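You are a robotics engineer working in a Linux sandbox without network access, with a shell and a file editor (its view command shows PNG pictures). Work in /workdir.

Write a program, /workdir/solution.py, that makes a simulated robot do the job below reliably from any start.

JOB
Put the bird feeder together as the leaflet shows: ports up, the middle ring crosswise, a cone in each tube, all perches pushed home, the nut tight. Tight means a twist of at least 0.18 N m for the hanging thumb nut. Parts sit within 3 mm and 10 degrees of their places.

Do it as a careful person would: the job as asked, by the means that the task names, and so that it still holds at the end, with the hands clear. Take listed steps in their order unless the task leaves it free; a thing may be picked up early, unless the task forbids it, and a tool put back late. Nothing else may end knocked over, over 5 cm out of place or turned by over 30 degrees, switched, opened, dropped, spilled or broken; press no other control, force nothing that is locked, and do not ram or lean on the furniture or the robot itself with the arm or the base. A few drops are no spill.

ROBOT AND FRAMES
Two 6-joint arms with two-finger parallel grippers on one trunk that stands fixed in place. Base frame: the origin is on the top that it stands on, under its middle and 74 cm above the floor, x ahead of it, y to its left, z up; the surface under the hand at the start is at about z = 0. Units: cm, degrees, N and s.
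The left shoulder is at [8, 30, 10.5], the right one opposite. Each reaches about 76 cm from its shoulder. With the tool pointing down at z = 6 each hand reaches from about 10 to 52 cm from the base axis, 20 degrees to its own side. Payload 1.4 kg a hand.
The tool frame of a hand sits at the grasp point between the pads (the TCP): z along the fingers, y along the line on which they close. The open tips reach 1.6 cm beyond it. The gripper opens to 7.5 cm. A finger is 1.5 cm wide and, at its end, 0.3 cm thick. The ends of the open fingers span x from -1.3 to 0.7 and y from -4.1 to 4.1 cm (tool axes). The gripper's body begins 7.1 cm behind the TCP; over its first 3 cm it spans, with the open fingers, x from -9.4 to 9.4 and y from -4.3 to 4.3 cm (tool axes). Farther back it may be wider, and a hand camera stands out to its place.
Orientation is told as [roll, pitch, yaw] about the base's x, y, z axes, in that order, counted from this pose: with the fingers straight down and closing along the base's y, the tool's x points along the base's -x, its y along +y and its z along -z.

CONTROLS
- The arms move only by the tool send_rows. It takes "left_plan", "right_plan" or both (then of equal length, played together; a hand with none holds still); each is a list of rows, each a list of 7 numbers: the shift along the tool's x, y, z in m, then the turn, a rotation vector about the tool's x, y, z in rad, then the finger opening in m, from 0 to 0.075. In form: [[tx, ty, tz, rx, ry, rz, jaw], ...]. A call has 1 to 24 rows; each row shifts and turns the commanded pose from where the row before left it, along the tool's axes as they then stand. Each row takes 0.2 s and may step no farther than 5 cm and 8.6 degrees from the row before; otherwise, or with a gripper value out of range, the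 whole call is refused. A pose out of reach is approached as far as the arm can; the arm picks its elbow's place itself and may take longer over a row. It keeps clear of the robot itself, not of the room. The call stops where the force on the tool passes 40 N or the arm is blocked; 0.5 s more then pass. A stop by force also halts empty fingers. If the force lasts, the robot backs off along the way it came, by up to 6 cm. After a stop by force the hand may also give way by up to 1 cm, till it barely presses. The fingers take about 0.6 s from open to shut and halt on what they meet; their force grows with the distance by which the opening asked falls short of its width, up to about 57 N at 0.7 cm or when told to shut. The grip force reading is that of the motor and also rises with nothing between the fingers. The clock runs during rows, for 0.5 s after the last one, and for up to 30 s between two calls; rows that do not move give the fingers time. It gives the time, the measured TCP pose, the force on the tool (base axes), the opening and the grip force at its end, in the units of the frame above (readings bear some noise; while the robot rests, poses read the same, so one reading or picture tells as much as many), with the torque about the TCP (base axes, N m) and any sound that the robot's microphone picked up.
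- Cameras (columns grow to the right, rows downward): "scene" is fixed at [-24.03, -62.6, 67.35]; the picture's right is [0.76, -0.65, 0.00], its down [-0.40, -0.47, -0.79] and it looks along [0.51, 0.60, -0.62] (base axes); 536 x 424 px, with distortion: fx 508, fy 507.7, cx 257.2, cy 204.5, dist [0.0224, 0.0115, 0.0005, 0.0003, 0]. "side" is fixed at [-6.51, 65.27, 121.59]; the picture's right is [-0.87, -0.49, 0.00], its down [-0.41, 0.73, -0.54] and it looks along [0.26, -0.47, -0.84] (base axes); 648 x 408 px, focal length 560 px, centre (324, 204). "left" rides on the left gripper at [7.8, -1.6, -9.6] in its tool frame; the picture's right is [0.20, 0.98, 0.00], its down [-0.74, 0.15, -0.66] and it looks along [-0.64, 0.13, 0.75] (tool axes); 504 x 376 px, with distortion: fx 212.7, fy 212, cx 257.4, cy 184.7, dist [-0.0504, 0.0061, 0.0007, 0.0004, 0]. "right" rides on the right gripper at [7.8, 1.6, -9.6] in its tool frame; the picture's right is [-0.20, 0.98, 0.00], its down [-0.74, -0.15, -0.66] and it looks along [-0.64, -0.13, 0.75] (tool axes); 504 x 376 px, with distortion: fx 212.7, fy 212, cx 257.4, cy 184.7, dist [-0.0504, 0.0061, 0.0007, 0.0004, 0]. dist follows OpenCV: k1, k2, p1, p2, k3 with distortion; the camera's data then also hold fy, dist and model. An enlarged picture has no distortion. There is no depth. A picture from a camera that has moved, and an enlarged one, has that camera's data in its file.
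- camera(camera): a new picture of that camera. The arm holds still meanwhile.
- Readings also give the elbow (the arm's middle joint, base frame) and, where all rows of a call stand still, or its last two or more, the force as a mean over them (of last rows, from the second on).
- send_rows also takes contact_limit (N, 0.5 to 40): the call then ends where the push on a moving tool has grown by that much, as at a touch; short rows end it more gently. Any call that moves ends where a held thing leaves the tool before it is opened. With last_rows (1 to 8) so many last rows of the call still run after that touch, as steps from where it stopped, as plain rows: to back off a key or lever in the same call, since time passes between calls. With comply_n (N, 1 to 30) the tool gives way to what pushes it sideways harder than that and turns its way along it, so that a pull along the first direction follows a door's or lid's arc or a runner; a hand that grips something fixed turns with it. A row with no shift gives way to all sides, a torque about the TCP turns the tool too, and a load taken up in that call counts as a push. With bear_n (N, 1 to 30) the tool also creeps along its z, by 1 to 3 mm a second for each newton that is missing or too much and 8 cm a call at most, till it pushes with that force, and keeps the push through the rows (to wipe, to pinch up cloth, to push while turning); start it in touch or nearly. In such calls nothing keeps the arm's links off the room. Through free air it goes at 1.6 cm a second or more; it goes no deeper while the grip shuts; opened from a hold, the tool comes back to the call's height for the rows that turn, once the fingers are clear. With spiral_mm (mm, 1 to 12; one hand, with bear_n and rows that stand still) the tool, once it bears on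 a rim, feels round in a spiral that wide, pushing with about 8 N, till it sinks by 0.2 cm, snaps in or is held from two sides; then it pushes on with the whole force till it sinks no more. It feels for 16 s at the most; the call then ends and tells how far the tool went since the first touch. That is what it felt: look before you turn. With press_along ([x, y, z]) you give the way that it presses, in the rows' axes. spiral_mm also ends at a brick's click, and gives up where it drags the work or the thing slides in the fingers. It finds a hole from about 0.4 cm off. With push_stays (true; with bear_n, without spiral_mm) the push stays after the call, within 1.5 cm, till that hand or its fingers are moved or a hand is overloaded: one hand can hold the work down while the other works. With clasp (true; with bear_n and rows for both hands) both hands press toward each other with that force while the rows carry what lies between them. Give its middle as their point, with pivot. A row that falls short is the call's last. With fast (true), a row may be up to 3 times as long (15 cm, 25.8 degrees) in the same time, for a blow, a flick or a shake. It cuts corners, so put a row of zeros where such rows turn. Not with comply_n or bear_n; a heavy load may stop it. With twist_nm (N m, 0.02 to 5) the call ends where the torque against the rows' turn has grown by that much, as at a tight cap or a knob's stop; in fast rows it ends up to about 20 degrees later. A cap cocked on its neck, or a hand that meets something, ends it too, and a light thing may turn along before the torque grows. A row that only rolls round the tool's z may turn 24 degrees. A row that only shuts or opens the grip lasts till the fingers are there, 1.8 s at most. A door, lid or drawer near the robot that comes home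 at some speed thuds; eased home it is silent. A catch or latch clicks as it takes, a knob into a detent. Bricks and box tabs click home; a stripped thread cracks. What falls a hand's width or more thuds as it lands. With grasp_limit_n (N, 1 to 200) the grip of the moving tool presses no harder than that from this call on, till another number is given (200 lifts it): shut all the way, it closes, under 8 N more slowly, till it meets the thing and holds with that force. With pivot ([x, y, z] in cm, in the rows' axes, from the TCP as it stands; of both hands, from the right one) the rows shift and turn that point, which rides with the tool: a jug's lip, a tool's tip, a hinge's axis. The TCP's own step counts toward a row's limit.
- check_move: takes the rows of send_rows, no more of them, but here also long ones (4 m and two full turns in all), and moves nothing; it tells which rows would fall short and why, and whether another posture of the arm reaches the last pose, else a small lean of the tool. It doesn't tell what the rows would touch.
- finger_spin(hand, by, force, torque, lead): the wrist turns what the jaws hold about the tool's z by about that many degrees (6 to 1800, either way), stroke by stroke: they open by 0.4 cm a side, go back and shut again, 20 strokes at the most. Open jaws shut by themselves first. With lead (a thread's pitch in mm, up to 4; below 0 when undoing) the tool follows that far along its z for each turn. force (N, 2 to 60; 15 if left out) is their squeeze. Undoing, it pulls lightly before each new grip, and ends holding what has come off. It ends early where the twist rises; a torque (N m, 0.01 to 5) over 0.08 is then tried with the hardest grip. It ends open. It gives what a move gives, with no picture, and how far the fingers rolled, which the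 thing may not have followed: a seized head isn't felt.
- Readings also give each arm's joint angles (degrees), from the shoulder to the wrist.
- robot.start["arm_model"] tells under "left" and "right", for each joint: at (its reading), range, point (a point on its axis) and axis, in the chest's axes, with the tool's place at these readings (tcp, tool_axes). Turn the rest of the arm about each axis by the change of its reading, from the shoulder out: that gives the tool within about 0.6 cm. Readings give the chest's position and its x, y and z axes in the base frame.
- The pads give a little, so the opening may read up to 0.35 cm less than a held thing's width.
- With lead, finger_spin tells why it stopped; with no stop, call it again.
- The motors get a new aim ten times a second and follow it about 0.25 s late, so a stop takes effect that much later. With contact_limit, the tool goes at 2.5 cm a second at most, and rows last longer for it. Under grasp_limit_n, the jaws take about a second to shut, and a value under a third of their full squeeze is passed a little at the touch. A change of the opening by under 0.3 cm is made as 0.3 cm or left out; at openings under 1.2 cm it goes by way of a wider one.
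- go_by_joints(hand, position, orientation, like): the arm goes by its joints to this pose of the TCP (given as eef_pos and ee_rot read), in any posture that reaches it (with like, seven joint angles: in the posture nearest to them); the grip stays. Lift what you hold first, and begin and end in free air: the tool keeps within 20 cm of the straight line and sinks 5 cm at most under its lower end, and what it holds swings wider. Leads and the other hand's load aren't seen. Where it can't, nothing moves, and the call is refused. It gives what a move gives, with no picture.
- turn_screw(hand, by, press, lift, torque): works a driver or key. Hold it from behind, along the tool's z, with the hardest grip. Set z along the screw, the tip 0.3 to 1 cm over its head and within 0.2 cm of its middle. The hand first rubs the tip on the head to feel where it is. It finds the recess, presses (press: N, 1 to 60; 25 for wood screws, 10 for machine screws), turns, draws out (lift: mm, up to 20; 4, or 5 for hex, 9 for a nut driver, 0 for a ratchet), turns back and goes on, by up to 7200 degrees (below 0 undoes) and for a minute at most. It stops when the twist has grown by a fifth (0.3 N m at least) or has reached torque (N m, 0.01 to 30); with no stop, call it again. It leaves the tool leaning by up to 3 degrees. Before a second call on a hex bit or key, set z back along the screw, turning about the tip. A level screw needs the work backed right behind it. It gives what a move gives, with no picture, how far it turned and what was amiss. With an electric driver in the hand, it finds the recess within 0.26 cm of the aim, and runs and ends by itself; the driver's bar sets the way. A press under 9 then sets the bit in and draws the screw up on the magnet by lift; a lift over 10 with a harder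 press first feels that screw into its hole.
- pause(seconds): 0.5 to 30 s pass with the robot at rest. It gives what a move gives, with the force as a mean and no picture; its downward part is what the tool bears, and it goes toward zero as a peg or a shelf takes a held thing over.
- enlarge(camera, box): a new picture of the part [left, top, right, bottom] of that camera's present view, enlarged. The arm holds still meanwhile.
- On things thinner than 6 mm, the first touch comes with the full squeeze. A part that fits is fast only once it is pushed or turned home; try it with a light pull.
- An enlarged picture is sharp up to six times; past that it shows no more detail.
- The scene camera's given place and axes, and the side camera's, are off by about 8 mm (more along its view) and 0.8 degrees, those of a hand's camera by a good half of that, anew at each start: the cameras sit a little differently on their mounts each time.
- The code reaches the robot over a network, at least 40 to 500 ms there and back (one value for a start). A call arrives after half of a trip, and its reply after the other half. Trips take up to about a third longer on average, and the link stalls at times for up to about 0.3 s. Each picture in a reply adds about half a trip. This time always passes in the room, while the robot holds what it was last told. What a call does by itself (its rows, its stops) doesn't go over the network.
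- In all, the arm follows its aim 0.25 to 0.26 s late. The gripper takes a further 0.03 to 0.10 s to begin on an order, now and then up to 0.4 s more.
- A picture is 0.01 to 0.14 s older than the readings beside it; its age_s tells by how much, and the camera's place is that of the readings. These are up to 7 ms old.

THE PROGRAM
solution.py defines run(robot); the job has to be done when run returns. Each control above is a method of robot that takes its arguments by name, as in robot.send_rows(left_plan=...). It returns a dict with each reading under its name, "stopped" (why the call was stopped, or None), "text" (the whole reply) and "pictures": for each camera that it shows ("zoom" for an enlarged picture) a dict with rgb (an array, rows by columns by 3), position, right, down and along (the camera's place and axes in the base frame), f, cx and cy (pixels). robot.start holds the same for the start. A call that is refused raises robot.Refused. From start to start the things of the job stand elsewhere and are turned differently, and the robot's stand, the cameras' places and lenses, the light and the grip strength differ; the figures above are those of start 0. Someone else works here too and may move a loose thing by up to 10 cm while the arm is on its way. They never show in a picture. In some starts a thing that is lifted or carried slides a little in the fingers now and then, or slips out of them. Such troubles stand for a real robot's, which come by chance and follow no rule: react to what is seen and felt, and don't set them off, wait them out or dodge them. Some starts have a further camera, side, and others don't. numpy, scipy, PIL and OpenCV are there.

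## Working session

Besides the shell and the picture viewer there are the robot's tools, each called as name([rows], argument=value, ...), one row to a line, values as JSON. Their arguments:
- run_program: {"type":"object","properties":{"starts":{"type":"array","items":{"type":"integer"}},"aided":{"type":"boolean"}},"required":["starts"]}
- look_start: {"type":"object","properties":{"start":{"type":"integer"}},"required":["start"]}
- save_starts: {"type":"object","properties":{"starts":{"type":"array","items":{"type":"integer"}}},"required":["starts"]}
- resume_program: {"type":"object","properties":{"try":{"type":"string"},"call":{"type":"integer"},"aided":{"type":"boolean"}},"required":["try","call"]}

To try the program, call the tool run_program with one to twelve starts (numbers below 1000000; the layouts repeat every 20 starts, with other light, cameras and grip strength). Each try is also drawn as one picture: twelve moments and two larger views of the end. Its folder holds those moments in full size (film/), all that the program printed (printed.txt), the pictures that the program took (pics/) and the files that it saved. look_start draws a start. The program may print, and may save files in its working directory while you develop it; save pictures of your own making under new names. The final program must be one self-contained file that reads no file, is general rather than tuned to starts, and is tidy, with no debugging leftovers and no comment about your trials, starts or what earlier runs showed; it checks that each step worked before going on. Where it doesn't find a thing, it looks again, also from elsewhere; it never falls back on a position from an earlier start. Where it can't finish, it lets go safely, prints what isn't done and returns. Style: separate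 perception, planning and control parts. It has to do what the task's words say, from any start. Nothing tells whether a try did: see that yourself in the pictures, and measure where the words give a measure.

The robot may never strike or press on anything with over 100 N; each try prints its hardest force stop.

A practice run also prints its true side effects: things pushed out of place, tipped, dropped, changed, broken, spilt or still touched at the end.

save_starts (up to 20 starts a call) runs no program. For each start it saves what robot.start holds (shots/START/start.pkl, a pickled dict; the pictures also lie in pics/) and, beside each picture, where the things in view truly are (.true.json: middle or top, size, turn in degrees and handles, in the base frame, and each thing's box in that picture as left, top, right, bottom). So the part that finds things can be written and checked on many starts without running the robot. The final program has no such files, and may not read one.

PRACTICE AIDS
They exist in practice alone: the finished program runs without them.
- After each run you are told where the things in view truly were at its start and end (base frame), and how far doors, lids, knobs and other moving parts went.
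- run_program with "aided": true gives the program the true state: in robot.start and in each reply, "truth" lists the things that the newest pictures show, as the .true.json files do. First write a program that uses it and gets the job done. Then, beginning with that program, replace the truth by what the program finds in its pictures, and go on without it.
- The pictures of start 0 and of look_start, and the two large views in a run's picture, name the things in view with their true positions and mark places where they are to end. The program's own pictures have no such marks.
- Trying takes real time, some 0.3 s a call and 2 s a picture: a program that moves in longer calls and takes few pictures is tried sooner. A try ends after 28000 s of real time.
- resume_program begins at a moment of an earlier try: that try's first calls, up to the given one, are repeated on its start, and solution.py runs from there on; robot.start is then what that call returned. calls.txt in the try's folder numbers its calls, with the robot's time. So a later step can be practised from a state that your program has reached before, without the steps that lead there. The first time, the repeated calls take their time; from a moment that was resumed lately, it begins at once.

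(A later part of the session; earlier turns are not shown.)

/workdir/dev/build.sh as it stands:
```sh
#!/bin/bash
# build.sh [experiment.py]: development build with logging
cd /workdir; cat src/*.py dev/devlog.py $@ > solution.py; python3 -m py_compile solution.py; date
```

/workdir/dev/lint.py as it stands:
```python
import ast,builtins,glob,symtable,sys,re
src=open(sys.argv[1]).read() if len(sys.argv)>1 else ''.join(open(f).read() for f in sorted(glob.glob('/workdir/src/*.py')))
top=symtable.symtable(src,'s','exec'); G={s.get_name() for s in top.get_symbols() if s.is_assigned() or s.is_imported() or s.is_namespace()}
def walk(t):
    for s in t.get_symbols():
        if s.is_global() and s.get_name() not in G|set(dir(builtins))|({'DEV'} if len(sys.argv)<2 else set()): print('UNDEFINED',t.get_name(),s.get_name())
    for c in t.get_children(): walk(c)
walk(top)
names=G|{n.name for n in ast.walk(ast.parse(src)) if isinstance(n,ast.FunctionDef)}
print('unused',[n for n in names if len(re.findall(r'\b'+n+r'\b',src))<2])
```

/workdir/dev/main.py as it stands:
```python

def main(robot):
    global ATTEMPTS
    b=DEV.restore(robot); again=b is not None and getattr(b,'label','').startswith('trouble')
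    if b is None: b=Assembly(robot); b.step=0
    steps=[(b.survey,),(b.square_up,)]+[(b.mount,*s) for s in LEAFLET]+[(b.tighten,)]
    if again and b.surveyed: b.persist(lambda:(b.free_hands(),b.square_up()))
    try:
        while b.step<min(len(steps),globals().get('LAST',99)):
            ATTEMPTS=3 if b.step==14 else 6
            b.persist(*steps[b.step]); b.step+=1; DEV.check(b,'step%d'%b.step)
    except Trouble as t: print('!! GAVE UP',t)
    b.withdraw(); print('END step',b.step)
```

```bash
cd /workdir; cat src/80_job.py
```

```text
# ======================================================================================
# The job
# ======================================================================================

ATTEMPTS = 8
MOST_STROKES = 45
TIGHT = 0.28                            # N m, well over what the nut needs
FLEX = 0.055                            # cm for each N by which two arms bend beyond their readings


class Assembly(Bench):
    """Builds the feeder in the order of the leaflet."""

    def __init__(self, robot):
        super().__init__(robot)
        self.over_rod = False           # whether a part has come near the rod since the last was seated
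        self.skew = None                # how the two arms' reckonings differed when they last looked together

    def loose(self, *kinds):
        """The loose parts of the first of these kinds of which there are any."""
        for _ in range(3):
            for kind in kinds:
                parts = [part for part in self.scene.parts if part.kind is kind and not part.tumbled]
                if parts:
                    return parts
            self.search()
        raise Trouble(f"no {kinds[0].name} to be found")

    def sight_socket(self, perch, ring, mouth, loose):
        """The socket's mouth as the perch's arm has to reckon it, and the perch's tip from there."""
        own = perch.carrier.look(np.r_[perch.points, [ring.middle]])
        other = ring.carrier.look(np.r_[perch.points, ring.surroundings(0)])
        seen_perch, seen_ring, self.skew = relate(perch, ring, own, other, None if loose else self.skew, loose)
        if seen_perch.support < 0.9 * PERCH.proof or seen_ring.support < RING.proof:
            raise Trouble("a perch and its ring aren't to be seen together")
        if loose:
            perch.place = seen_perch.pose
        e = inverse(seen_ring.pose @ mouth) @ seen_perch.pose; print("   rel", e[:3, 3], np.degrees(e[:2, 2]))  # DEV
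        return seen_ring.pose @ mouth, (inverse(seen_ring.pose @ mouth) @ seen_perch.pose)[:3, 3]

    def press(self, perch, socket, stages):
        """Presses the perch into the socket with one (force, depth) after the other."""
        pusher, holder = perch.carrier, perch.carrier.partner
        for force, depth in stages:
            tool = socket @ shift(-(depth + FLEX * force) * Z) @ inverse(perch.pose)
            pusher.exert(-force * socket[:3, 2], socket[:3, 3])
            holder.exert(force * socket[:3, 2], socket[:3, 3])
            play({pusher: pusher.path_through([tool]), holder: [holder.q_goal]}, 1)

    def start_perch(self, perch, ring, mouth):
        """Gets the perch's tip into the socket, whose pose it returns.

        A perch that slides right in under a light push hasn't been taken by the fit, so it is started anew.
        """
        pusher, socket, slides = perch.carrier, ring.place @ mouth, 0
        for attempt in range(12):
            pusher.settle(socket @ shift((0.8 if attempt else 1.3) * Z) @ inverse(perch.pose))
            socket, tip = self.sight_socket(perch, ring, mouth, True)
            if norm(tip[:2]) < 0.3:
                pusher.settle(socket @ shift(0.3 * Z) @ inverse(perch.pose), 0.1)
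                self.press(perch, socket, [(0, 0.3), (4, 0.5)])
                _, tip = self.sight_socket(perch, ring, mouth, False)
                if tip[2] < -0.95 and slides < 2:
                    slides += 1
                    self.press(perch, socket, [(0, 0), (0, -1), (0, -2)])
                    pusher.line(socket @ shift(PERCH_CLEAR * Z) @ inverse(perch.pose))
                elif norm(tip[:2]) < 0.18 and tip[2] < -0.16:
                    return socket
                else:
                    self.press(perch, socket, [(0, 0)])
        raise Trouble("a perch didn't find its socket")

    def measure_perch(self, ring, side):
        """How deep the perch is in its socket, as the free hand sees it; 0 if it isn't there."""
        arm, socket = ring.carrier.partner, ring.place @ socket_pose(side, 0)
        marks, eyes, depth = transform(socket, np.outer((0.5, 3, 5.5), Z)), [], 0
        blinds = [(RING.shape, ring.place), *hand_shapes(ring.carrier.place, ring.carrier.width)]

        def liking(eye):
            return 1 - 1.5 * abs(unit(eye - marks[2]) @ socket[:3, 2]) - any(norm(eye - used) < 8 for used in eyes)

        while len(eyes) < 2 and depth < PERCH_HOME:
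            self.go(arm, lookout(Space(arm, self.scene), marks, (19, 27), liking, blinds), polite=False)
            view = arm.look(np.r_[ring.surroundings(0.5), [transform(socket, 7 * Z)]])
            depth = max(depth, perch_depth(ring, side, view))
            eyes.append(view.eye)
        return depth

    def push_in(self, perch, socket, most):
        """Pushes a started perch in with up to that force and lets go of it. Returns where the hand did so."""
        pusher = perch.carrier
        most = min(most, *(arm.strength(socket[:3, 2], socket[:3, 3]) for arm in self.arms))
        print("   most", round(most, 1))  # DEV
        with suppress(Trouble):
            self.press(perch, socket, [(0.35 * most, 0.7), (0.6 * most, 1.1), (0.8 * most, 1.4), (most, 1.5),
                                       (0.5 * most, 1.5), (3, 1.5)])
        pusher.set_jaw(opening_for(PERCH))
        self.press(perch, socket, [(0, 1.5)])
        tool = pusher.goal
        self.let_go(perch, shift(-3 * tool[:3, 2]))
        return tool

    def push_home(self, perch, ring, side, socket):
        """Pushes a started perch in, and again harder while it is seen to stand out too far."""
        pusher, before = perch.carrier, ring.kind
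        tool = self.push_in(perch, socket, PERCH_PUSH)
        self.scene.lose(perch)
        ring.kind = RINGS[RINGS.index(before) + 1]
        for most in (31, 35, 35, None):
            depth = self.measure_perch(ring, side)
            if not depth:
                ring.kind = before
                raise Trouble("a perch isn't in its socket")
            if depth >= PERCH_HOME:
                return
            if most:
                self.go(pusher, pusher.chain.reach(tool @ shift(-3 * Z)), polite=False)
                pusher.set_jaw(opening_for(PERCH))
                pusher.settle(tool)
                self.grasp(pusher, perch)
                tool = self.push_in(perch, socket, most)
        print(f"Not done: a perch stands {10 * (SOCKET_DEPTH - depth):.0f} mm short of home.")

    def fit_perch(self, ring):
        """Fetches a perch with the other hand and pushes it home in a held ring."""
        holder, pusher = ring.carrier, ring.carrier.partner
        side = 180 if ring.kind is RING else 0
        perch = self.fetch([part for part in self.scene.parts if part.kind is PERCH], [pusher])
        if perch.pose[0, 2] > 0:
            about = shift(PERCH_LENGTH * Z) @ turn(X, 180)
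            perch.pose, perch.origin = perch.pose @ about, perch.origin @ about
        holder.set_jaw(0, grasp_limit_n=200)
        place, mouth = meeting(self.scene, ring, perch, side)
        self.go(holder, holder.chain.reach(place @ inverse(ring.pose)))
        self.see_held(ring)
        self.go(pusher, pusher.chain.reach(ring.place @ mouth @ shift(3 * Z) @ inverse(perch.pose)), polite=False)
        with pusher.backing_out():
            socket = self.start_perch(perch, ring, mouth)
        self.push_home(perch, ring, side, socket)

    def ready_ring(self):
        """A ring with both its perches."""
        if self.loose(*RINGS[::-1])[0].kind is not FULL_RING:
            perches = self.loose(PERCH)
            holders = [arm for arm in self.arms if from_above(self.scene, perches, [arm.partner])[0]]
            ring = self.fetch(self.loose(*RINGS[::-1]), holders or self.arms)
            while ring.kind is not FULL_RING:
                self.fit_perch(ring)

    def take_for_rod(self, kind, seat):
        """Gets such a part into a hand in a way that suits the rod; returns it and its yaw there."""
        for least in (0.28, 0, 0, 0):
            parts = self.loose(kind)
            if kind is NUT:
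                self.inspect_nut(parts[0])
            if kind is FULL_RING and parts[0].carrier is None:
                if not self.inspect_ring(parts[0]) or parts[0].kind is not kind or parts[0].tumbled:
                    raise Trouble("a ring doesn't stand there with both its perches")
            ways = threading_ways(self.scene, kind, self.scene.base.place @ seat)
            print("   ways", len(ways), round(ways[0][0], 2), ways[0][1].name, round(ways[0][3]))  # DEV
            if parts[0].carrier is None:
                ease, arm, part, part.pose, grasp, yaw = handiest(self.scene, parts, ways)
                if ease > least or ease > CHANCE.uniform(0.5, 1.2) * from_above(self.scene, parts, self.arms)[0]:
                    self.take(arm, part, part.pose @ grasp)
                    return part, yaw
                parts = [self.fetch(parts, self.arms)]
            places = (staging_place(self.scene, parts[0], arm, grasp) for _, arm, grasp, _ in ways[::8])
            place = next((place for place in places if place is not None), None)
            self.put(parts[0], spare_place(self.scene, parts[0]) if place is None else place)
        raise Trouble(f"no way to take the {kind.name} to the rod")

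    def see_base(self, arm, angle=16):
        """Corrects the place of the base, which may have turned by up to that angle."""
        base = self.scene.base
        guess = find_stack(base, [arm.look(base.surroundings(2.5))], angle=angle)
        if guess.support < BASE.proof:
            raise Trouble("the base isn't where it was")
        base.pose = shift(guess.pose[:3, 3] * (1, 1, 0)) @ turn(Z, heading(guess.pose[:3, 0]))

    def take_places(self, arm, tools):
        """Brings a hand to the first of its poses at the rod, and the other where it sees the rod from the side."""
        foot, postures = self.scene.base.place[:3, 3], [arm.chain.reach(tool) for tool in tools]
        self.make_way(arm, postures)
        self.go(arm, postures[0])

        def liking(eye):
            return (0.4 + 0.6 * abs(unit((eye - foot) * (1, 1, 0)) @ tools[0][:3, 1]) ** 2
                    - abs(eye[2] - ROD_TOP + 4) / 60 - max(0, 20 - norm((eye - foot)[:2])) / 15)

        marks = foot + np.r_[np.linspace(0 * Z, (ROD_TOP + 3) * Z, 12), ROD_TOP * Z + lattice(X, Y, 1.5, 1.5)]
        self.go(arm.partner, lookout(Space(arm.partner, self.scene, partner=postures), marks, (20, 32), liking), False)
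        self.see_base(arm.partner)

    def sight_rod(self, part, height, skew=None):
        """The base's foot, by the rod at that height, as the arm that holds the part has to reckon it."""
        arm, base = part.carrier, self.scene.base
        points = np.r_[part.surroundings(0.3), transform(base.place, np.outer((height, max(height - 5, 0)), Z))]
        own, other = arm.look(points), arm.partner.look(points)
        seen_part, seen_base, self.skew = relate(part, base, own, other, skew, height=height)
        if seen_part.support < 0.7 * part.kind.proof or seen_base.support < BASE.proof:
            raise Trouble(f"the {part.kind.name} and the rod aren't to be seen together")
        part.place = seen_part.pose
        foot = transform(seen_base.pose, height * Z) - height * Z
        print("   rel", part.place[:3, 3] - foot, np.degrees(part.place[:2, 2]))  # DEV
        return foot

    def thread(self, part, yaw):
        """Gets the held part onto the rod's tip. Returns the base's foot as its arm reckons it."""
        arm, foot, entry = part.carrier, self.scene.base.place[:3, 3], ROD_TOP - part.kind.bore
        trial = NUT_START + 0.3 if part.kind is NUT else entry - 0.8    # from there it comes off freely
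        for attempt in range(8):
            arm.settle(holding(part, foot + (ROD_TOP + (0.5 if attempt else 1.2)) * Z, yaw))
            foot = self.sight_rod(part, ROD_TOP)
            if attempt and norm((part.place[:3, 3] - foot)[:2]) < 0.3:
                arm.settle(holding(part, foot + (entry + 0.25) * Z, yaw), 0.1)
                arm.line(holding(part, foot + trial * Z, yaw), 2)
                if arm.lag[2] > 0.3:
                    arm.bear_down((2, 0), part.middle)
                rod, spot = self.sight_rod(part, ROD_TOP, self.skew), part.place[:3, 3]
                if norm((spot - rod)[:2]) < 0.6 and spot[2] < entry + min(foot[2] - 0.3, rod[2] - 0.2):
                    return foot
        raise Trouble(f"the {part.kind.name} didn't go over the rod")

    def feel_down(self, part, foot, heights, yaw):
        """Lowers a part from height to height; tells whether it went freely all the way."""
        for height in heights:
            part.carrier.line(holding(part, foot + height * Z, yaw), 5)
            if part.carrier.lag[2] > 0.55:
                print("   jam", height, part.carrier.lag)  # DEV
                return False
        return True

    def lower(self, part, foot, height, yaw, firmness=1.0):
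        """Brings a threaded part down over the rod's shoulder to its seat at that height."""
        start = part.place[2, 3] - foot[2]
        heights = np.arange(min(ROD_SHOULDER + 0.9, start), max(ROD_SHOULDER - 2.2, height + 0.8), -0.7)
        for twist in (0, 6, -6, 12, -12):
            if self.feel_down(part, foot, heights, yaw + twist):
                break
        else:
            raise Trouble(f"the {part.kind.name} sticks on the rod")
        if part.kind is TUBE:
            foot, start = self.aim_tube(part, foot, height, yaw + twist), height + 0.9
        self.set_down(part, foot + height * Z, yaw + twist, firmness * part.kind.press, start - height)

    def set_down(self, part, spot, yaw, force, highest):
        """Brings a part the last of its way, from that high at most, and presses it on its seat."""
        arm = part.carrier
        for rise, speed in ((1.1, 6), (0.7, 3), (0.3, 2)):
            arm.line(holding(part, spot + min(rise, highest) * Z, yaw), speed)
        arm.exert(-min(force, 3) * Z, part.middle)
        arm.line(holding(part, spot + min(0.1, highest) * Z, yaw), 2)
        arm.bear_down((0.6 * force, force, 0.4 * force, 0) if force > 3 else (0,), part.middle)

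    def aim_tube(self, tube, foot, height, yaw):
        """The rod doesn't guide a tube, so it is aimed at the ring from just over it. Returns the base's foot."""
        for attempt in range(5):
            tube.carrier.settle(holding(tube, foot + (height + (1.05 if attempt else 1.3)) * Z, yaw), 0.1)
            foot = self.sight_rod(tube, height)
            if attempt and norm((tube.place[:3, 3] - foot)[:2]) < 0.16:
                break
        return foot

    def draw_tube(self, tube, height, yaw):
        """Lifts a tube out of its ring and tells whether it came out; if the ring comes along, both are pressed back."""
        spot = np.r_[tube.place[:2, 3], height]
        tube.carrier.line(holding(tube, spot + 1.5 * Z, yaw), 3)
        with suppress(Trouble):
            self.sight_rod(tube, height)
            return True
        print("   ring came along")  # DEV
        self.set_down(tube, spot, yaw, RING.press, 1.1)
        return False

    def stroke(self, arm, spot, degrees, force):
        """Bears down on the gripped nut, so that the base stays put, and turns it; tells if it got tight."""
        arm.bear_down((0.4 * force, force), spot + Z)
        tight = arm.swing(spot, degrees, 25, twist_nm=TIGHT)
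        print("   stroke", DEV.calls, tight, arm.lag, arm.force, arm.torque, [(t["centre"], t["yaw"], t["tilt"]) for t in DEV.true("base")])  # DEV
        arm.bear_down((0.4 * force, 0), spot + Z)
        return tight

    def leave(self, part):
        """Lets go of a part on the rod, where it has yet to be seen."""
        self.scene.lose(part)
        self.scene.unchecked = Part(part.kind, inverse(self.scene.base.place) @ part.place)
        self.let_go(part, shift(-min(part.kind.width / 2 + 3.3, 6) * part.carrier.place[:3, 2]))

    def bring(self, kind, seat):
        """Fetches such a part and leaves it on the rod."""
        if self.scene.lost - self.unfound:
            self.search()
        if kind is FULL_RING:
            self.ready_ring()
        part, yaw = self.take_for_rod(kind, seat)
        arm, foot, height = part.carrier, self.scene.base.place[:3, 3], seat[2, 3]
        heights = np.linspace(ROD_TOP + 2.5, height, 5)
        yaws = stroke_range(self.scene, arm, inverse(part.pose), heights) if kind is NUT else [yaw]
        self.take_places(arm, [holding(part, foot + z * Z, yaws[0]) for z in heights]
                         + [holding(part, foot + height * Z, yaw) for yaw in yaws[::-6]])
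        self.over_rod = True
        self.see_held(part)
        print("   palm", palm_gap(part).round(2))  # DEV
        with arm.backing_out():
            foot = self.thread(part, yaws[0])
            if height < PALM_LEVEL and palm_gap(part) < 0.6:
                raise Trouble(f"the {kind.name} sits too deep in the hand")
            if kind is not NUT:
                self.lower(part, foot, height, yaw)
        if kind is NUT:
            arm.line(holding(part, foot + height * Z, yaws[0]), 2)
            self.stroke(arm, foot + height * Z, 0.7 * (yaws[-1] - yaws[0]), 7)
        self.leave(part)

    def reseat(self, kind, seat, place, firmness):
        """Takes hold of a part that is on the rod but off its seat, and presses it there."""
        arm, pose, tool, yaw = righting_way(self.scene, kind, self.scene.base.place @ seat, place)
        part = Part(kind, pose)
        self.take_places(arm, [tool @ shift(-5 * Z), tool])
        with arm.backing_out():
            arm.settle(tool)
            self.grasp(arm, part)
        self.scene.parts.append(part)
        if kind is not TUBE or self.draw_tube(part, seat[2, 3], yaw):
            self.see_held(part)
            self.lower(part, self.sight_rod(part, seat[2, 3]), seat[2, 3], yaw, firmness)
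        self.leave(part)

    def see_threaded(self, kind, seat):
        """The pose of such a part on the rod, or None. Unless it is plainly seated, more views are taken."""
        base = self.scene.base
        part = Part(kind, base.place @ seat)
        marks = np.r_[part.middle + lattice(X, Y, kind.radius, kind.radius), [part.middle + 4 * Z, base.middle]]
        for count in (1, 2):
            views = [view for arm in self.arms for view in self.views_of(
                arm, marks, (17, 32), lambda eye: 1 - abs(unit(eye - part.middle)[2] - 0.3) / 3, count)]
            if not views:
                raise Trouble("the rod can't be seen")
            guess = find_threaded(part, base, views)
            place = guess.pose if guess.support > max(kind.proof, 0.39) and tint(kind, guess.pose, views) > 0.25 else None
            if place is not None and is_seated(kind, inverse(part.place) @ place):
                break
        self.scene.unchecked = None if place is None else Part(kind, inverse(base.place) @ place)
        return place

    def mount(self, kind, height, angle):
        """Puts such a part on the rod, unless it is there already, and sees to it that it sits right."""
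        base, seat = self.scene.base, shift(height * Z) @ turn(Z, angle)
        if not self.over_rod or not self.scene.lost[pieces_of(kind)[0]] or self.see_threaded(kind, seat) is None:
            self.bring(kind, seat)
        for firmness in (1.4, 1.8, 2.2):
            self.see_base(max(self.arms, key=lambda arm: norm(arm.place[:2, 3] - base.middle[:2])))
            place = self.see_threaded(kind, seat)
            print("   TRUE", [(t["name"][-5:], t["centre"], t["yaw"], t["tilt"]) for t in sorted(DEV.truth or [], key=lambda t: -t["centre"][2] - 99 * ("base" in t["name"])) if norm(t["centre"][:2] - base.middle[:2]) < 3][:3])  # DEV
            if place is None:
                break
            if is_seated(kind, inverse(base.place @ seat) @ place):
                self.scene.pile(kind, seat, place[2, 3] - height)
                self.over_rod = False
                return
            self.reseat(kind, seat, place, firmness)
        raise Trouble(f"the {kind.name} isn't on its seat")

    def tighten(self):
        """Screws the nut down, stroke by stroke, till it is tight on the washer."""
        base = self.scene.base
        options = [(stroke_range(self.scene, arm, grasp_of(NUT, 0, tilt), (NUT_SEAT, NUT_START)), arm, tilt)
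                   for arm in self.arms for tilt in (60, 52, 68)]
        yaws, arm, tilt = max(options, key=lambda option: len(option[0]))
        spot = transform(base.place, (NUT_SEAT + NUT_START) / 2 * Z)
        print("   strokes", arm.name, tilt, yaws[0], yaws[-1])  # DEV
        self.take_places(arm, [grasp_of(NUT, yaw, tilt, spot) for yaw in np.linspace(yaws[-1], yaws[0], 7)])
        stops, weight = 0, 16
        for _ in range(MOST_STROKES):
            views = [arm.look(spot + cube(2.5, 2.5))]
            arm.swing(spot, yaws[0] - heading(arm.goal[:3, 2]))
            nut, gap = find_screwed_nut(spot, base, views + [arm.look(spot + cube(2.5, 2.5))])
            if nut.support < NUT.proof:
                raise Trouble("the nut isn't to be seen on the rod")
            spot, down = nut.pose[:3, 3], gap - self.scene.rise < 0.3
            arm.settle(grasp_of(NUT, yaws[0], tilt, spot), 0.12)
            arm.set_jaw(0, grasp_limit_n=40)
            stops = stops + 1 if self.stroke(arm, spot, yaws[-1] - yaws[0], weight if down else 7) else 0
            arm.set_jaw(opening_for(NUT))
            if _ % 5 == 4: DEV.check(self, "stroke%d" % _)  # DEV
            if down:
                before = heading(base.place[:3, 0])
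                self.see_base(arm.partner, 90)
                if abs(wrapped(heading(base.place[:3, 0]) - before, 180)) > 12:     # it has turned along
                    weight = min(weight + 4, 26)
            if stops > 1:
                DEV.nut = arm, spot, yaws, tilt  # DEV
                arm.set_jaw(OPEN)
                if not down:
                    raise Trouble("the nut sticks above the washer")
                return
        raise Trouble("the nut doesn't get tight")

    def free_hands(self):
        """Sets down what the hands hold."""
        for arm in self.arms:
            part, arm.push = self.scene.held_by(arm), NO_PUSH
            if part is None or arm.width < 0.3 or arm.jaw:
                arm.set_jaw(max(arm.jaw, arm.width + 1.8))
                self.scene.lose(part)
            elif norm((part.middle - self.scene.base.middle)[:2]) < 1.5 and part.place[2, 3] < ROD_TOP - 0.3:
                self.leave(part)
            else:
                part.reset_in_hand()
                self.put(part, spare_place(self.scene, part) if part.kind in RINGS else part.origin)
            arm.jaw = OPEN

    def persist(self, step, *arguments):
        """Does a step; after trouble it frees the hands, finds the base anew and does the step again."""
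        for attempt in range(ATTEMPTS):
            try:
                if attempt and self.surveyed:
                    self.free_hands()
                    self.square_up()
                return step(*arguments)
            except Trouble as trouble:
                print("!!", DEV.calls, trouble)  # DEV
                DEV.check(self, "trouble")  # DEV
                last = trouble
        raise last

    def withdraw(self):
        """Frees both hands and takes them clear of the feeder."""
        for _ in range(3):
            with suppress(Trouble):
                self.free_hands()
        for arm in self.arms:
            with suppress(Trouble):
                self.go(arm, arm.home)


def run(robot):
    job = Assembly(robot)
    steps = [("finding the parts", job.survey), ("finding the rod", job.square_up),
             *((f"mounting a {step[0].name}", job.mount, *step) for step in LEAFLET),
             ("tightening the nut", job.tighten)]
    try:
        while steps:
            job.persist(*steps[0][1:])
            del steps[0]
        print("The feeder is put together and its nut is tight.")
    except Trouble as trouble:
        print(f"Stopped, as {trouble}. Not done: {', '.join(step[0] for step in steps)}.")
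    if job.scene:
        job.withdraw()
```

```bash
cd /workdir; diff -r dev/src_c13 src; python3 dev/lint.py; dev/build.sh dev/main.py
```

```text
diff -r dev/src_c13/17_parts.py src/17_parts.py
114a115
> TUBE_TOP = TUBE.shape.only(TUBE.shape.marks[:, 2] > RECESS)     # what shows of a tube in its ring
diff -r dev/src_c13/40_find.py src/40_find.py
102,103c102,103
< def find_ring(spot, views):
<     """A guess, from close views, at the way in which a ring lies near the spot."""
---
> def find_ring(ring, spot, views):
>     """A guess, from close views, at the way in which a ring lies near the spot: as before, upright or anyhow."""
105,106c105,108
<     guesses = [Guess(RING.shape, pose @ over @ turn(Z, spin), TUMBLED)
<                for over in (np.eye(4), RING_FLIP) for spin in (-5, 0, 5)]
---
>     foot = np.r_[transform(pose, RING.middle)[:2], spot[2]]
>     poses = [find_lying(ring, views).pose, *(match_near(kind, RING.rests, foot, views, 1)[1] for kind in RINGS[::2]),
>              *(pose @ over @ turn(Z, spin) for over in (np.eye(4), RING_FLIP) for spin in (-4, 4, 90))]
>     guesses = [Guess(RING.shape, pose, TUMBLED) for pose in poses]
310c312,313
<     for score, pose in held_matches(part, own_view) if loose else [(0, part.place)]:
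---
>     unmoved = best_match(shape, [part.place], [own_view], np.zeros((1, 3)), 0.07)
>     for score, pose in [unmoved] + (held_matches(part, own_view) if loose else []):
347,351c350,357
<     _, pose = best_match(part.kind.shape, spins(part, (-5, 5)) + leans, views, offsets, 0.08, 0.25)
<     guesses = [Guess(part.kind.shape, pose, doubt(0.2, 3)), Guess(base.kind.shape, base.place, SURE)]
<     fit(guesses, views, 0.1, [doubt(0.2, 0.3)] * len(views))
<     e = inverse(part.place) @ guesses[0].pose; print("   seated", e[:3, 3], np.degrees(e[:2, 2]), round(heading(e[:3, 0])), np.array([g.support for g in guesses]))  # DEV
<     return guesses[0]
---
>     shape, options = TUBE_TOP if part.kind is TUBE else part.kind.shape, []
>     for poses in (spins(part, (-5, 5)), leans):
>         _, pose = best_match(shape, poses, views, offsets, 0.08, 0.25)
>         options.append(Guess(part.kind.shape, pose, doubt(0.2, 3)))
>         fit([options[-1], Guess(base.kind.shape, base.place, SURE)], views, 0.1, [doubt(0.2, 0.3)] * len(views))
>         e = inverse(part.place) @ options[-1].pose; print("   seated", e[:3, 3], np.degrees(e[:2, 2]), round(heading(e[:3, 0])), round(options[-1].support, 2))  # DEV
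>     upright, leaning = options
>     return leaning if leaning.support > upright.support + 0.03 else upright
357c363
<             and angle_between(error[:3, 2], Z) < {TUBE: 3, ROOF: 5}.get(kind, 8)
---
>             and angle_between(error[:3, 2], Z) < {TUBE: 3.3, ROOF: 5}.get(kind, 8)
diff -r dev/src_c13/50_space.py src/50_space.py
76c76
<     def __init__(self, arm, scene, without=(), partner=None):
---
>     def __init__(self, arm, scene, without=(), partner=None, berth=0.6):
77a78
>         self.berth = berth              # added to the balls that stand for the robot itself
108c109
<         return np.minimum(FAR, (own - 0.6, floor.min(), self.gap(moving).min()))
---
>         return np.minimum(FAR, (own - self.berth, floor.min(), self.gap(moving).min()))
diff -r dev/src_c13/55_plan.py src/55_plan.py
185c185
<                 for end in (0.2, -0.2) for tilt in (0, -10, -20) for lean in range(-30, 31, 10)]
---
>                 for end in (0.2, -0.2) for tilt in (10, 0, -10, -20) for lean in range(-30, 31, 5)]
208,214c208,220
<     """(ease, arm, part, pose of the hand) for the one of the parts that is handiest from above."""
<     options = []
<     for part, arm in itertools.product(parts, arms):
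<         space = Space(arm, scene, without=[part], partner=[])
<         options += [(ease_of(space, tool, part.kind) * liking * CHANCE.uniform(0.95, 1), arm, part, tool)
<                     for liking, tool in top_grasps(part)]
<     return max(options, key=lambda option: option[0], default=(0, None, None, None))
---
>     """(ease, arm, part, pose of the hand) for the one of the parts that is handiest from above.
> 
>     Only if there is no other way does the hand come nearer than usual to the robot itself.
>     """
>     options = [(0, None, None, None)]
>     for berth in (0.6, 0.1, -0.4):
>         for part, arm in itertools.product(parts, arms):
>             space = Space(arm, scene, without=[part], partner=[], berth=berth)
>             options += [(ease_of(space, tool, part.kind) * liking * CHANCE.uniform(0.95, 1), arm, part, tool)
>                         for liking, tool in top_grasps(part)]
>         if any(ease for ease, *_ in options):
>             break
>     return max(options, key=lambda option: option[0])
diff -r dev/src_c13/70_work.py src/70_work.py
272c272
<         guess = find_ring(self.scene.under(ring.middle), views)
---
>         guess = find_ring(ring, self.scene.under(ring.middle), views)
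diff -r dev/src_c13/80_job.py src/80_job.py
146,147c146,148
<             self.loose(PERCH)
<             ring = self.fetch(self.loose(*RINGS[::-1]), self.arms)
---
>             perches = self.loose(PERCH)
>             holders = [arm for arm in self.arms if from_above(self.scene, perches, [arm.partner])[0]]
>             ring = self.fetch(self.loose(*RINGS[::-1]), holders or self.arms)
244,246c245,246
<             self.seat_tube(part, foot, height, yaw + twist)
<         else:
<             self.set_down(part, foot + height * Z, yaw + twist, firmness * part.kind.press, start - height)
---
>             foot, start = self.aim_tube(part, foot, height, yaw + twist), height + 0.9
>         self.set_down(part, foot + height * Z, yaw + twist, firmness * part.kind.press, start - height)
257,260c257,260
<     def seat_tube(self, tube, foot, height, yaw):
<         """The rod doesn't guide a tube, so it is aimed at the ring's recess, and anew if it lands on the rim."""
<         for _ in range(10):
<             tube.carrier.line(holding(tube, foot + (height + 1.1) * Z, yaw), 6)
---
>     def aim_tube(self, tube, foot, height, yaw):
>         """The rod doesn't guide a tube, so it is aimed at the ring from just over it. Returns the base's foot."""
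>         for attempt in range(5):
>             tube.carrier.settle(holding(tube, foot + (height + (1.05 if attempt else 1.3)) * Z, yaw), 0.1)
262,269c262,275
<             if norm((tube.place[:3, 3] - foot)[:2]) < 0.4:
<                 self.set_down(tube, foot + height * Z, yaw, TUBE.press, 1.1)
<                 seat = self.sight_rod(tube, height, self.skew) + height * Z
<                 miss = tube.place[:3, 3] - seat
<                 print("   landed", miss, round(norm(miss[:2]) + max(0, miss[2] - 0.35), 2))  # DEV
<                 if norm(miss[:2]) + max(0, miss[2] - 0.35) < 0.38:
<                     return
<         raise Trouble("the tube doesn't go into its ring")
---
>             if attempt and norm((tube.place[:3, 3] - foot)[:2]) < 0.16:
>                 break
>         return foot
> 
>     def draw_tube(self, tube, height, yaw):
>         """Lifts a tube out of its ring and tells whether it came out; if the ring comes along, both are pressed back."""
>         spot = np.r_[tube.place[:2, 3], height]
>         tube.carrier.line(holding(tube, spot + 1.5 * Z, yaw), 3)
>         with suppress(Trouble):
>             self.sight_rod(tube, height)
>             return True
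>         print("   ring came along")  # DEV
>         self.set_down(tube, spot, yaw, RING.press, 1.1)
>         return False
320,321c326,328
<         self.see_held(part)
<         self.lower(part, self.sight_rod(part, seat[2, 3]), seat[2, 3], yaw, firmness)
---
>         if kind is not TUBE or self.draw_tube(part, seat[2, 3], yaw):
>             self.see_held(part)
>             self.lower(part, self.sight_rod(part, seat[2, 3]), seat[2, 3], yaw, firmness)
unused []
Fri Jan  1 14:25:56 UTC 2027
```

```bash
cd /workdir; cat src/70_work.py
```

```text
# ======================================================================================
# Control: looking round and handling things
# ======================================================================================

class Bench:
    """The two arms, what they know of the room, and the ways in which they keep that up to date."""

    def __init__(self, robot):
        self.robot = robot
        self.arms = left, right = Arm(robot, "left"), Arm(robot, "right")
        left.partner, right.partner = right, left
        self.fixed = {name: View(picture) for name, picture in robot.start["pictures"].items()
                      if name in ("scene", "side")}
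        self.watching = {}              # those of them that are aligned with the hands' reckoning
        self.scene = None
        self.surveyed = False
        self.unfound = Counter()        # the lost parts that have been searched for in vain
        DEV.arms = self.arms  # DEV

    def make_way(self, arm, postures):
        """Takes the other arm aside if it is near any of these postures."""
        other = arm.partner
        if any(q is None for q in postures):
            raise Trouble(f"no fitting posture for the {arm.name} arm")
        if min(arms_gap(arm, q, other.q) for q in postures) < 2.5:
            self.go(other, sidestep(Space(other, self.scene, partner=[arm.q, *postures])), polite=False)

    def go(self, arm, q, polite=True):
        """Takes the arm to a posture through free air."""
        if q is None:
            raise Trouble(f"no fitting posture for the {arm.name} arm")
        if polite:
            self.make_way(arm, [q])
        arm.anchor()
        space = Space(arm, self.scene)
        way = space.route(arm.q_goal, q, 2.5) or space.route(arm.q_goal, q, 1.2)
        if way is None:
            raise Trouble(f"no free way for the {arm.name} arm")
        self.follow(arm, way)
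        arm.trim()

    def follow(self, arm, way):
        """Goes through the waypoints, with an eye on the base where they lead near it."""
        rod = balls(transform(self.scene.base.place, np.linspace(0 * Z, ROD_TOP * Z, 8)), 0)
        for goal in way:
            start = arm.q_goal
            for end in np.linspace(start, goal, int(travel(start, goal) / 22) + 2)[1:]:
                hands = np.concatenate([Body(arm, mid).hand for mid in np.linspace(arm.q_goal, end, 3)])
                if gap_between(hands, rod) < (10 if arm.calibrated else 13) and travel(start, goal) > 1:
                    self.check_base()
                arm.sweep([end], rest=0)

    def check_base(self):
        """Makes sure that the base still stands where it did, if any camera can see it."""
        base = self.scene.base
        points = base.points[::40]
        bodies = {arm: Body(arm, arm.q, arm.width).all for arm in self.arms}
        hands = [blind for arm in self.arms for blind in hand_shapes(arm.place, arm.width)]
        options = []
        riding = {arm: arm.prospect(arm.place, arm.width) for arm in self.arms if arm.calibrated}
        for camera, view in {**self.watching, **riding}.items():
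            spheres = np.concatenate([body for arm, body in bodies.items() if arm is not camera]
                                     + [balls(part.points[::4], 0.6) for part in self.scene.parts if part.carrier])
            seen = unhidden(points, view, hands) & ~screened(points, view.eye, spheres)
            options.append((seen.mean() + 0.15 * (camera in self.arms), camera))
        share, camera = max(options, key=lambda option: option[0])
        if share > 0.5:
            pose = base_shift(base, camera.look() if camera in self.arms else self.look_from(camera, self.round_base()))
            if pose is not None:
                base.pose = pose
                raise Trouble("the base has been moved")
        else: DEV.notes.append(("shift", DEV.calls, "none", 0, 0, np.zeros(3)))  # DEV

    def look_from(self, name, points=None):
        """A picture of a fixed camera, enlarged to frame the points if there are any."""
        view = take_picture(self.robot, name, None if points is None else self.fixed[name].frame(points))
        view.pose = self.fixed[name].pose
        DEV.view(None, view, DEV.last)  # DEV
        return view

    def align_cameras(self):
        """Shifts the fixed cameras so that they show the base where it is reckoned to be."""
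        base, self.watching = self.scene.base, {}
        for name, camera in self.fixed.items():
            score, pose = match_base(base, self.look_from(name, self.round_base()), 8, 0.25)
            print("   align", name, round(score, 2), pose[:3, 3] - base.place[:3, 3])  # DEV
            if score > 0.25:
                camera.move(base.place @ inverse(pose))
                self.watching[name] = camera

    def round_base(self):
        """Points of the room within which the base may be moved."""
        return np.concatenate([self.scene.base.points[::40] + offset for offset in lattice(X, Y, 8, 8)])

    def look_round(self, postures):
        """Views from those of each arm's postures that it can get to."""
        views = []
        for arm, wanted in postures.items():
            for q in tour(arm.q, wanted) + [arm.home]:
                space = Space(arm, self.scene)
                way = space.route(arm.q_goal, q, 3.5) if space.clearance(q) > 1 else None
                if way:
                    self.follow(arm, way)
                    play({arm: []}, 1)
                    views.append(arm.look())
        return views

    def table_points(self, arm):
        """Points of the table on this arm's side of the base."""
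        points = TABLE[::12, ::12].reshape(-1, 3) + Z
        aside = (points[:, 1] - self.scene.base.place[1, 3]) * np.sign(arm.foot[1])
        return points[(aside > -8) & (aside < 52) & (points[:, 0] > 12) & (points[:, 0] < 52)
                      & (norm(points - arm.foot, axis=1) < 56)]

    def spot_base(self):
        """Roughly where the base stands. If need be the hands turn on the spot to look for it."""
        for angle in (0, 35, -70):
            for arm in self.arms:
                arm.swing(arm.goal[:3, 3], angle)
            views = [self.look_from(name) for name in self.fixed]
            for arm in self.arms:
                views.append(arm.look())
                arm.lens.free = views[-1].free
            if (dish := spot_dish(views)) is not None:
                return dish
        raise Trouble("the base is nowhere to be seen")

    def survey(self):
        """Looks all over the table, calibrates the arms by it, and finds what stands there."""
        scene = self.scene = self.scene or Scene(self.arms, Part(BASE, shift(self.spot_base())))
        dish = scene.base.place[:3, 3]
        self.align_cameras()
        front = max(arm.motors.forward(arm.home)[0, 3] for arm in self.arms) + 13
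        wall = (front, 0, 15) + lattice(Y, Z / 4, 70, 2)
        scene.fixtures = np.r_[wall, (35, 0, 3.5) + lattice(X / 3, Y, 70, 2),
                               dish + Shape(lathe([(7, 0), (7, ROD_TOP), (0, ROD_TOP)])).sample(600)]
        rod = dish + np.outer((10, 18, 25), Z)
        spaces = [Space(arm, scene) for arm in self.arms]
        views = self.look_round({space.arm: survey_postures(space, self.table_points(space.arm), 12)
                                 + survey_postures(space, rod, 3, (40, 65)) for space in spaces})
        self.check_base()
        pairs = match_views(views)
        for arm, calibration in zip(self.arms, calibrate_arms(self.arms, views, pairs)):
            arm.adopt(*calibration)
        self.reframe(np.eye(4), views)
        leaning = find_base(views, 2)
        scene.base.pose = shift(leaning[:3, 3] * (1, 1, 0))
        self.reframe(scene.base.pose @ turn(Z, heading(leaning[:3, 0])) @ inverse(leaning), views)
        board = find_leaflet(triangulate(views, pairs))
        scene.leaflet = wall if board is None else board
        self.take_stock(views)
        self.align_cameras()
        self.surveyed = True

    def reframe(self, change, views):
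        for arm in self.arms:
            arm.chain.move(change)
            for view in views:
                if view.hand == arm.name:
                    arm.locate(view)

    def take_stock(self, views):
        """Finds the trays, makes sure of the known parts, and seeks the others."""
        scene = self.scene
        scene.trays = max(find_trays(views), scene.trays, key=len)
        for part in scene.parts[1:]:
            guess = find_lying(part, best_views(views, part.middle, 5))
            part.pose = guess.pose
            if guess.support < part.kind.proof:
                scene.lose(part)
            elif part.kind in RINGS[:-1]:
                count_perches(part, views)
        for anyhow, kind in itertools.product((False, True), dict.fromkeys(KIT)):
            for guess in seek(kind, anyhow, views, scene) if scene.lost[kind] else ():
                scene.parts.append(Part(kind, guess.pose))
                if kind is RING:
                    count_perches(scene.parts[-1], views)
        change = np.eye(4) if self.surveyed else table_tilt(scene)
        self.reframe(change, views)
        for part in scene.parts:
            part.pose = scene.rested(part.kind, change @ part.pose)
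        scene.note_fixtures()
        self.unfound = scene.lost
        print("   lost", [kind.name for kind in scene.lost.elements()])  # DEV

    def search(self):
        """Looks all over the table again, and stands up any ring that has tumbled."""
        known = [part for part in self.scene.parts if not part.tumbled]
        for arm in self.arms:
            self.go(arm, arm.home)
        self.take_stock(self.look_round({arm: survey_postures(Space(arm, self.scene), self.table_points(arm), 12)
                                         for arm in self.arms}))
        for ring in [part for part in self.scene.parts if part.kind in RINGS and part not in known]:
            for turns_left in (3, 2, 1, 0):
                if self.inspect_ring(ring) and ring.tumbled and turns_left and from_above(self.scene, [ring], self.arms)[0]:
                    self.put(self.fetch([ring], self.arms), spare_place(self.scene, ring))
                else:
                    break

    def square_up(self):
        """Finds the base's place, and how its square rod is turned, from several sides."""
        base, whole, tops = self.scene.base, [], []
        for arm, aside in itertools.product(self.arms, (-20, 15)):
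            marks = transform(base.place, np.outer((0, 12, ROD_TOP), Z))
            wanted = direction(heading(arm.foot - marks[0]) + aside)
            q = lookout(Space(arm, self.scene), marks, (24, 32),
                        lambda eye: 1 - angle_between((eye - marks[0]) * (1, 1, 0), wanted) / 60)
            if q is not None:
                self.go(arm, q)
                self.check_base()
                whole.append(arm.look(base.surroundings(2)))
                tops.append(arm.look(transform(base.place, np.outer((14, 26), Z))))
        if len(whole) < 2:
            raise Trouble("the base can't be seen from two sides")
        guess = find_stack(base, whole, 3, 90)
        if guess.support < BASE.proof:
            base.pose = find_strayed_base(base, [arm.look() for arm in self.arms] + list(map(self.look_from, self.watching)))
            raise Trouble("the base isn't where it was")
        rods = [Guess(BASE.shape, guess.pose @ turn(Z, yaw), doubt(0.1, [0.3, 0.3, 8]))
                for yaw in range(-45, 45, 15) if base.kind is BASE]
        for rod in rods:
            fit([rod], tops, 0.12)
        print("   yaw", guess.pose[:3, 3], round(guess.support, 2), [(round(heading(g.pose[:3, 0])), round(float(g.support), 2)) for g in rods])  # DEV
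        best = max(rods, key=lambda rod: rod.support, default=guess)
        base.pose = shift(guess.pose[:3, 3] * (1, 1, 0)) @ turn(Z, heading(best.pose[:3, 0]))

    def views_of(self, arm, points, distances, liking, count=1):
        """Enlarged pictures of the points from up to so many different sides."""
        middle, views = points.mean(0), []

        def novelty(eye):
            return liking(eye) * (min([40] + [angle_between(eye - middle, view.eye - middle) for view in views]) / 40) ** 2

        for _ in range(count):
            q = lookout(Space(arm, self.scene), points, distances, novelty)
            if q is not None:
                self.go(arm, q)
                views.append(arm.look((points[:, None] + cube(2, 2)).reshape(-1, 3)))
        return views

    def views_over(self, points):
        """Close views from above of points on the table, with the other hand out of the way."""
        middle, base = points.mean(0), self.scene.base
        stack = rod_of_balls(base.place[:3, 3], transform(base.place, 19 * Z), 8, RING.radius)

        def liking(eye):
            return unit(eye - middle)[2] - screened(points, eye, stack).mean() / 2

        for arm in sorted(self.arms, key=lambda arm: norm(arm.foot - middle)):
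            if norm((arm.partner.place[:3, 3] - middle)[:2]) < 15:
                self.go(arm.partner, arm.partner.home)
            if views := self.views_of(arm, points, (17, 30), liking, 2):
                for view in views:
                    view.blinds.append((base.kind.shape, base.place))
                return views
        raise Trouble("no hand can look at a part from above")

    def inspect_nut(self, nut):
        """Takes a close look at how the nut lies."""
        views = self.views_over(nut.middle + lattice(X, Y, 2, 2))
        guess = find_loose_nut(self.scene.under(nut.middle), views)
        if guess.support < NUT.proof:
            self.scene.lose(nut)
            raise Trouble("the nut isn't where it was")
        nut.pose = guess.pose

    def inspect_ring(self, ring):
        """Takes a close look at how a ring lies and which perches it has; tells whether it is there."""
        views = self.views_over(transform(ring.place, np.linspace((-7, 0, 2), (7, 0, 2), 5)))
        guess = find_ring(ring, self.scene.under(ring.middle), views)
        if guess.support < RING.proof + 0.05:
            self.scene.lose(ring)
            return False
        ring.pose = guess.pose
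        count_perches(ring, views)
        ring.pose = self.scene.rested(ring.kind, ring.pose)
        return True

    def see_lying(self, arm, part):
        """Corrects the place of a part that lies before the arm's camera."""
        guess = find_lying(part, [arm.look(part.surroundings(1.8))])
        if guess.support < max(part.kind.proof, 0.42):
            self.scene.lose(part)
            raise Trouble(f"the {part.kind.name} isn't where it was")
        part.place = guess.pose

    def see_held(self, part):
        """Corrects the place of a part in the fingers."""
        guess = find_held(part, part.carrier.look(part.surroundings(0.8)))
        if guess.support < part.kind.proof or not part.carrier.grips(part):
            raise Trouble(f"the {part.kind.name} doesn't sit in the fingers")
        part.place = guess.pose

    def grasp(self, arm, part):
        arm.set_jaw(0, grasp_limit_n=part.kind.squeeze)
        if part.kind is PERCH and arm.width > PERCH.width + 0.16:      # its fork is caught too
            print("   width", arm.width)  # DEV
            arm.set_jaw(opening_for(PERCH))
            arm.line(shift(0.2 * Z) @ arm.goal @ shift(0.2 * X))
            arm.set_jaw(0)
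        if not arm.grips(part):
            print("   width", arm.width)  # DEV
            if arm.width < 0.3:
                self.scene.lose(part)
            arm.set_jaw(opening_for(part.kind))
            raise Trouble(f"the fingers missed the {part.kind.name}")
        part.origin, part.taken_by, part.carrier = part.place, arm.place, arm
        part.reset_in_hand()

    def take(self, arm, part, tool):
        """Picks a part up with the hand in that pose."""
        grasp = inverse(part.place) @ tool
        arm.set_jaw(viewing_opening(part.kind))
        self.make_way(arm, [arm.chain.reach(HOVER @ tool), arm.chain.reach(tool)])
        self.go(arm, arm.chain.reach(HOVER @ tool))
        self.see_lying(arm, part)
        tool = part.place @ grasp
        arm.jaw = opening_for(part.kind)
        arm.line(HOVER @ tool, rest=1)
        with arm.backing_out():
            arm.settle(tool, 0.12)
            self.grasp(arm, part)
            arm.line(HOVER @ tool, rest=1)
        self.see_held(part)

    def fetch(self, parts, arms):
        """Takes the handiest of these parts from above."""
        ease, arm, part, tool = from_above(self.scene, parts, arms)
        if not ease:
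            for part in parts:
                self.scene.lose(part)
            raise Trouble("no part that is needed next can be grasped")
        print("   fetch", arm.name, round(ease, 2))  # DEV
        self.take(arm, part, tool)
        return part

    def let_go(self, part, way_out):
        """Opens the fingers and takes the hand off by that shift."""
        arm = part.carrier
        part.pose, part.carrier = part.place, None
        arm.set_jaw(opening_for(part.kind))
        arm.line(way_out @ arm.goal)
        arm.jaw = OPEN

    def put(self, part, place):
        """Sets a held part down."""
        arm, tool = part.carrier, place @ inverse(part.pose)
        self.make_way(arm, [arm.chain.reach(HOVER @ tool), arm.chain.reach(tool)])
        self.go(arm, arm.chain.reach(HOVER @ tool))
        with suppress(Trouble):
            self.see_held(part)
            if Space(arm, self.scene, without=[part]).comfort(shift(0.5 * Z) @ place @ inverse(part.pose)):
                tool = place @ inverse(part.pose)
        arm.touch_down(tool)
        self.let_go(part, HOVER)
        part.pose = place
```

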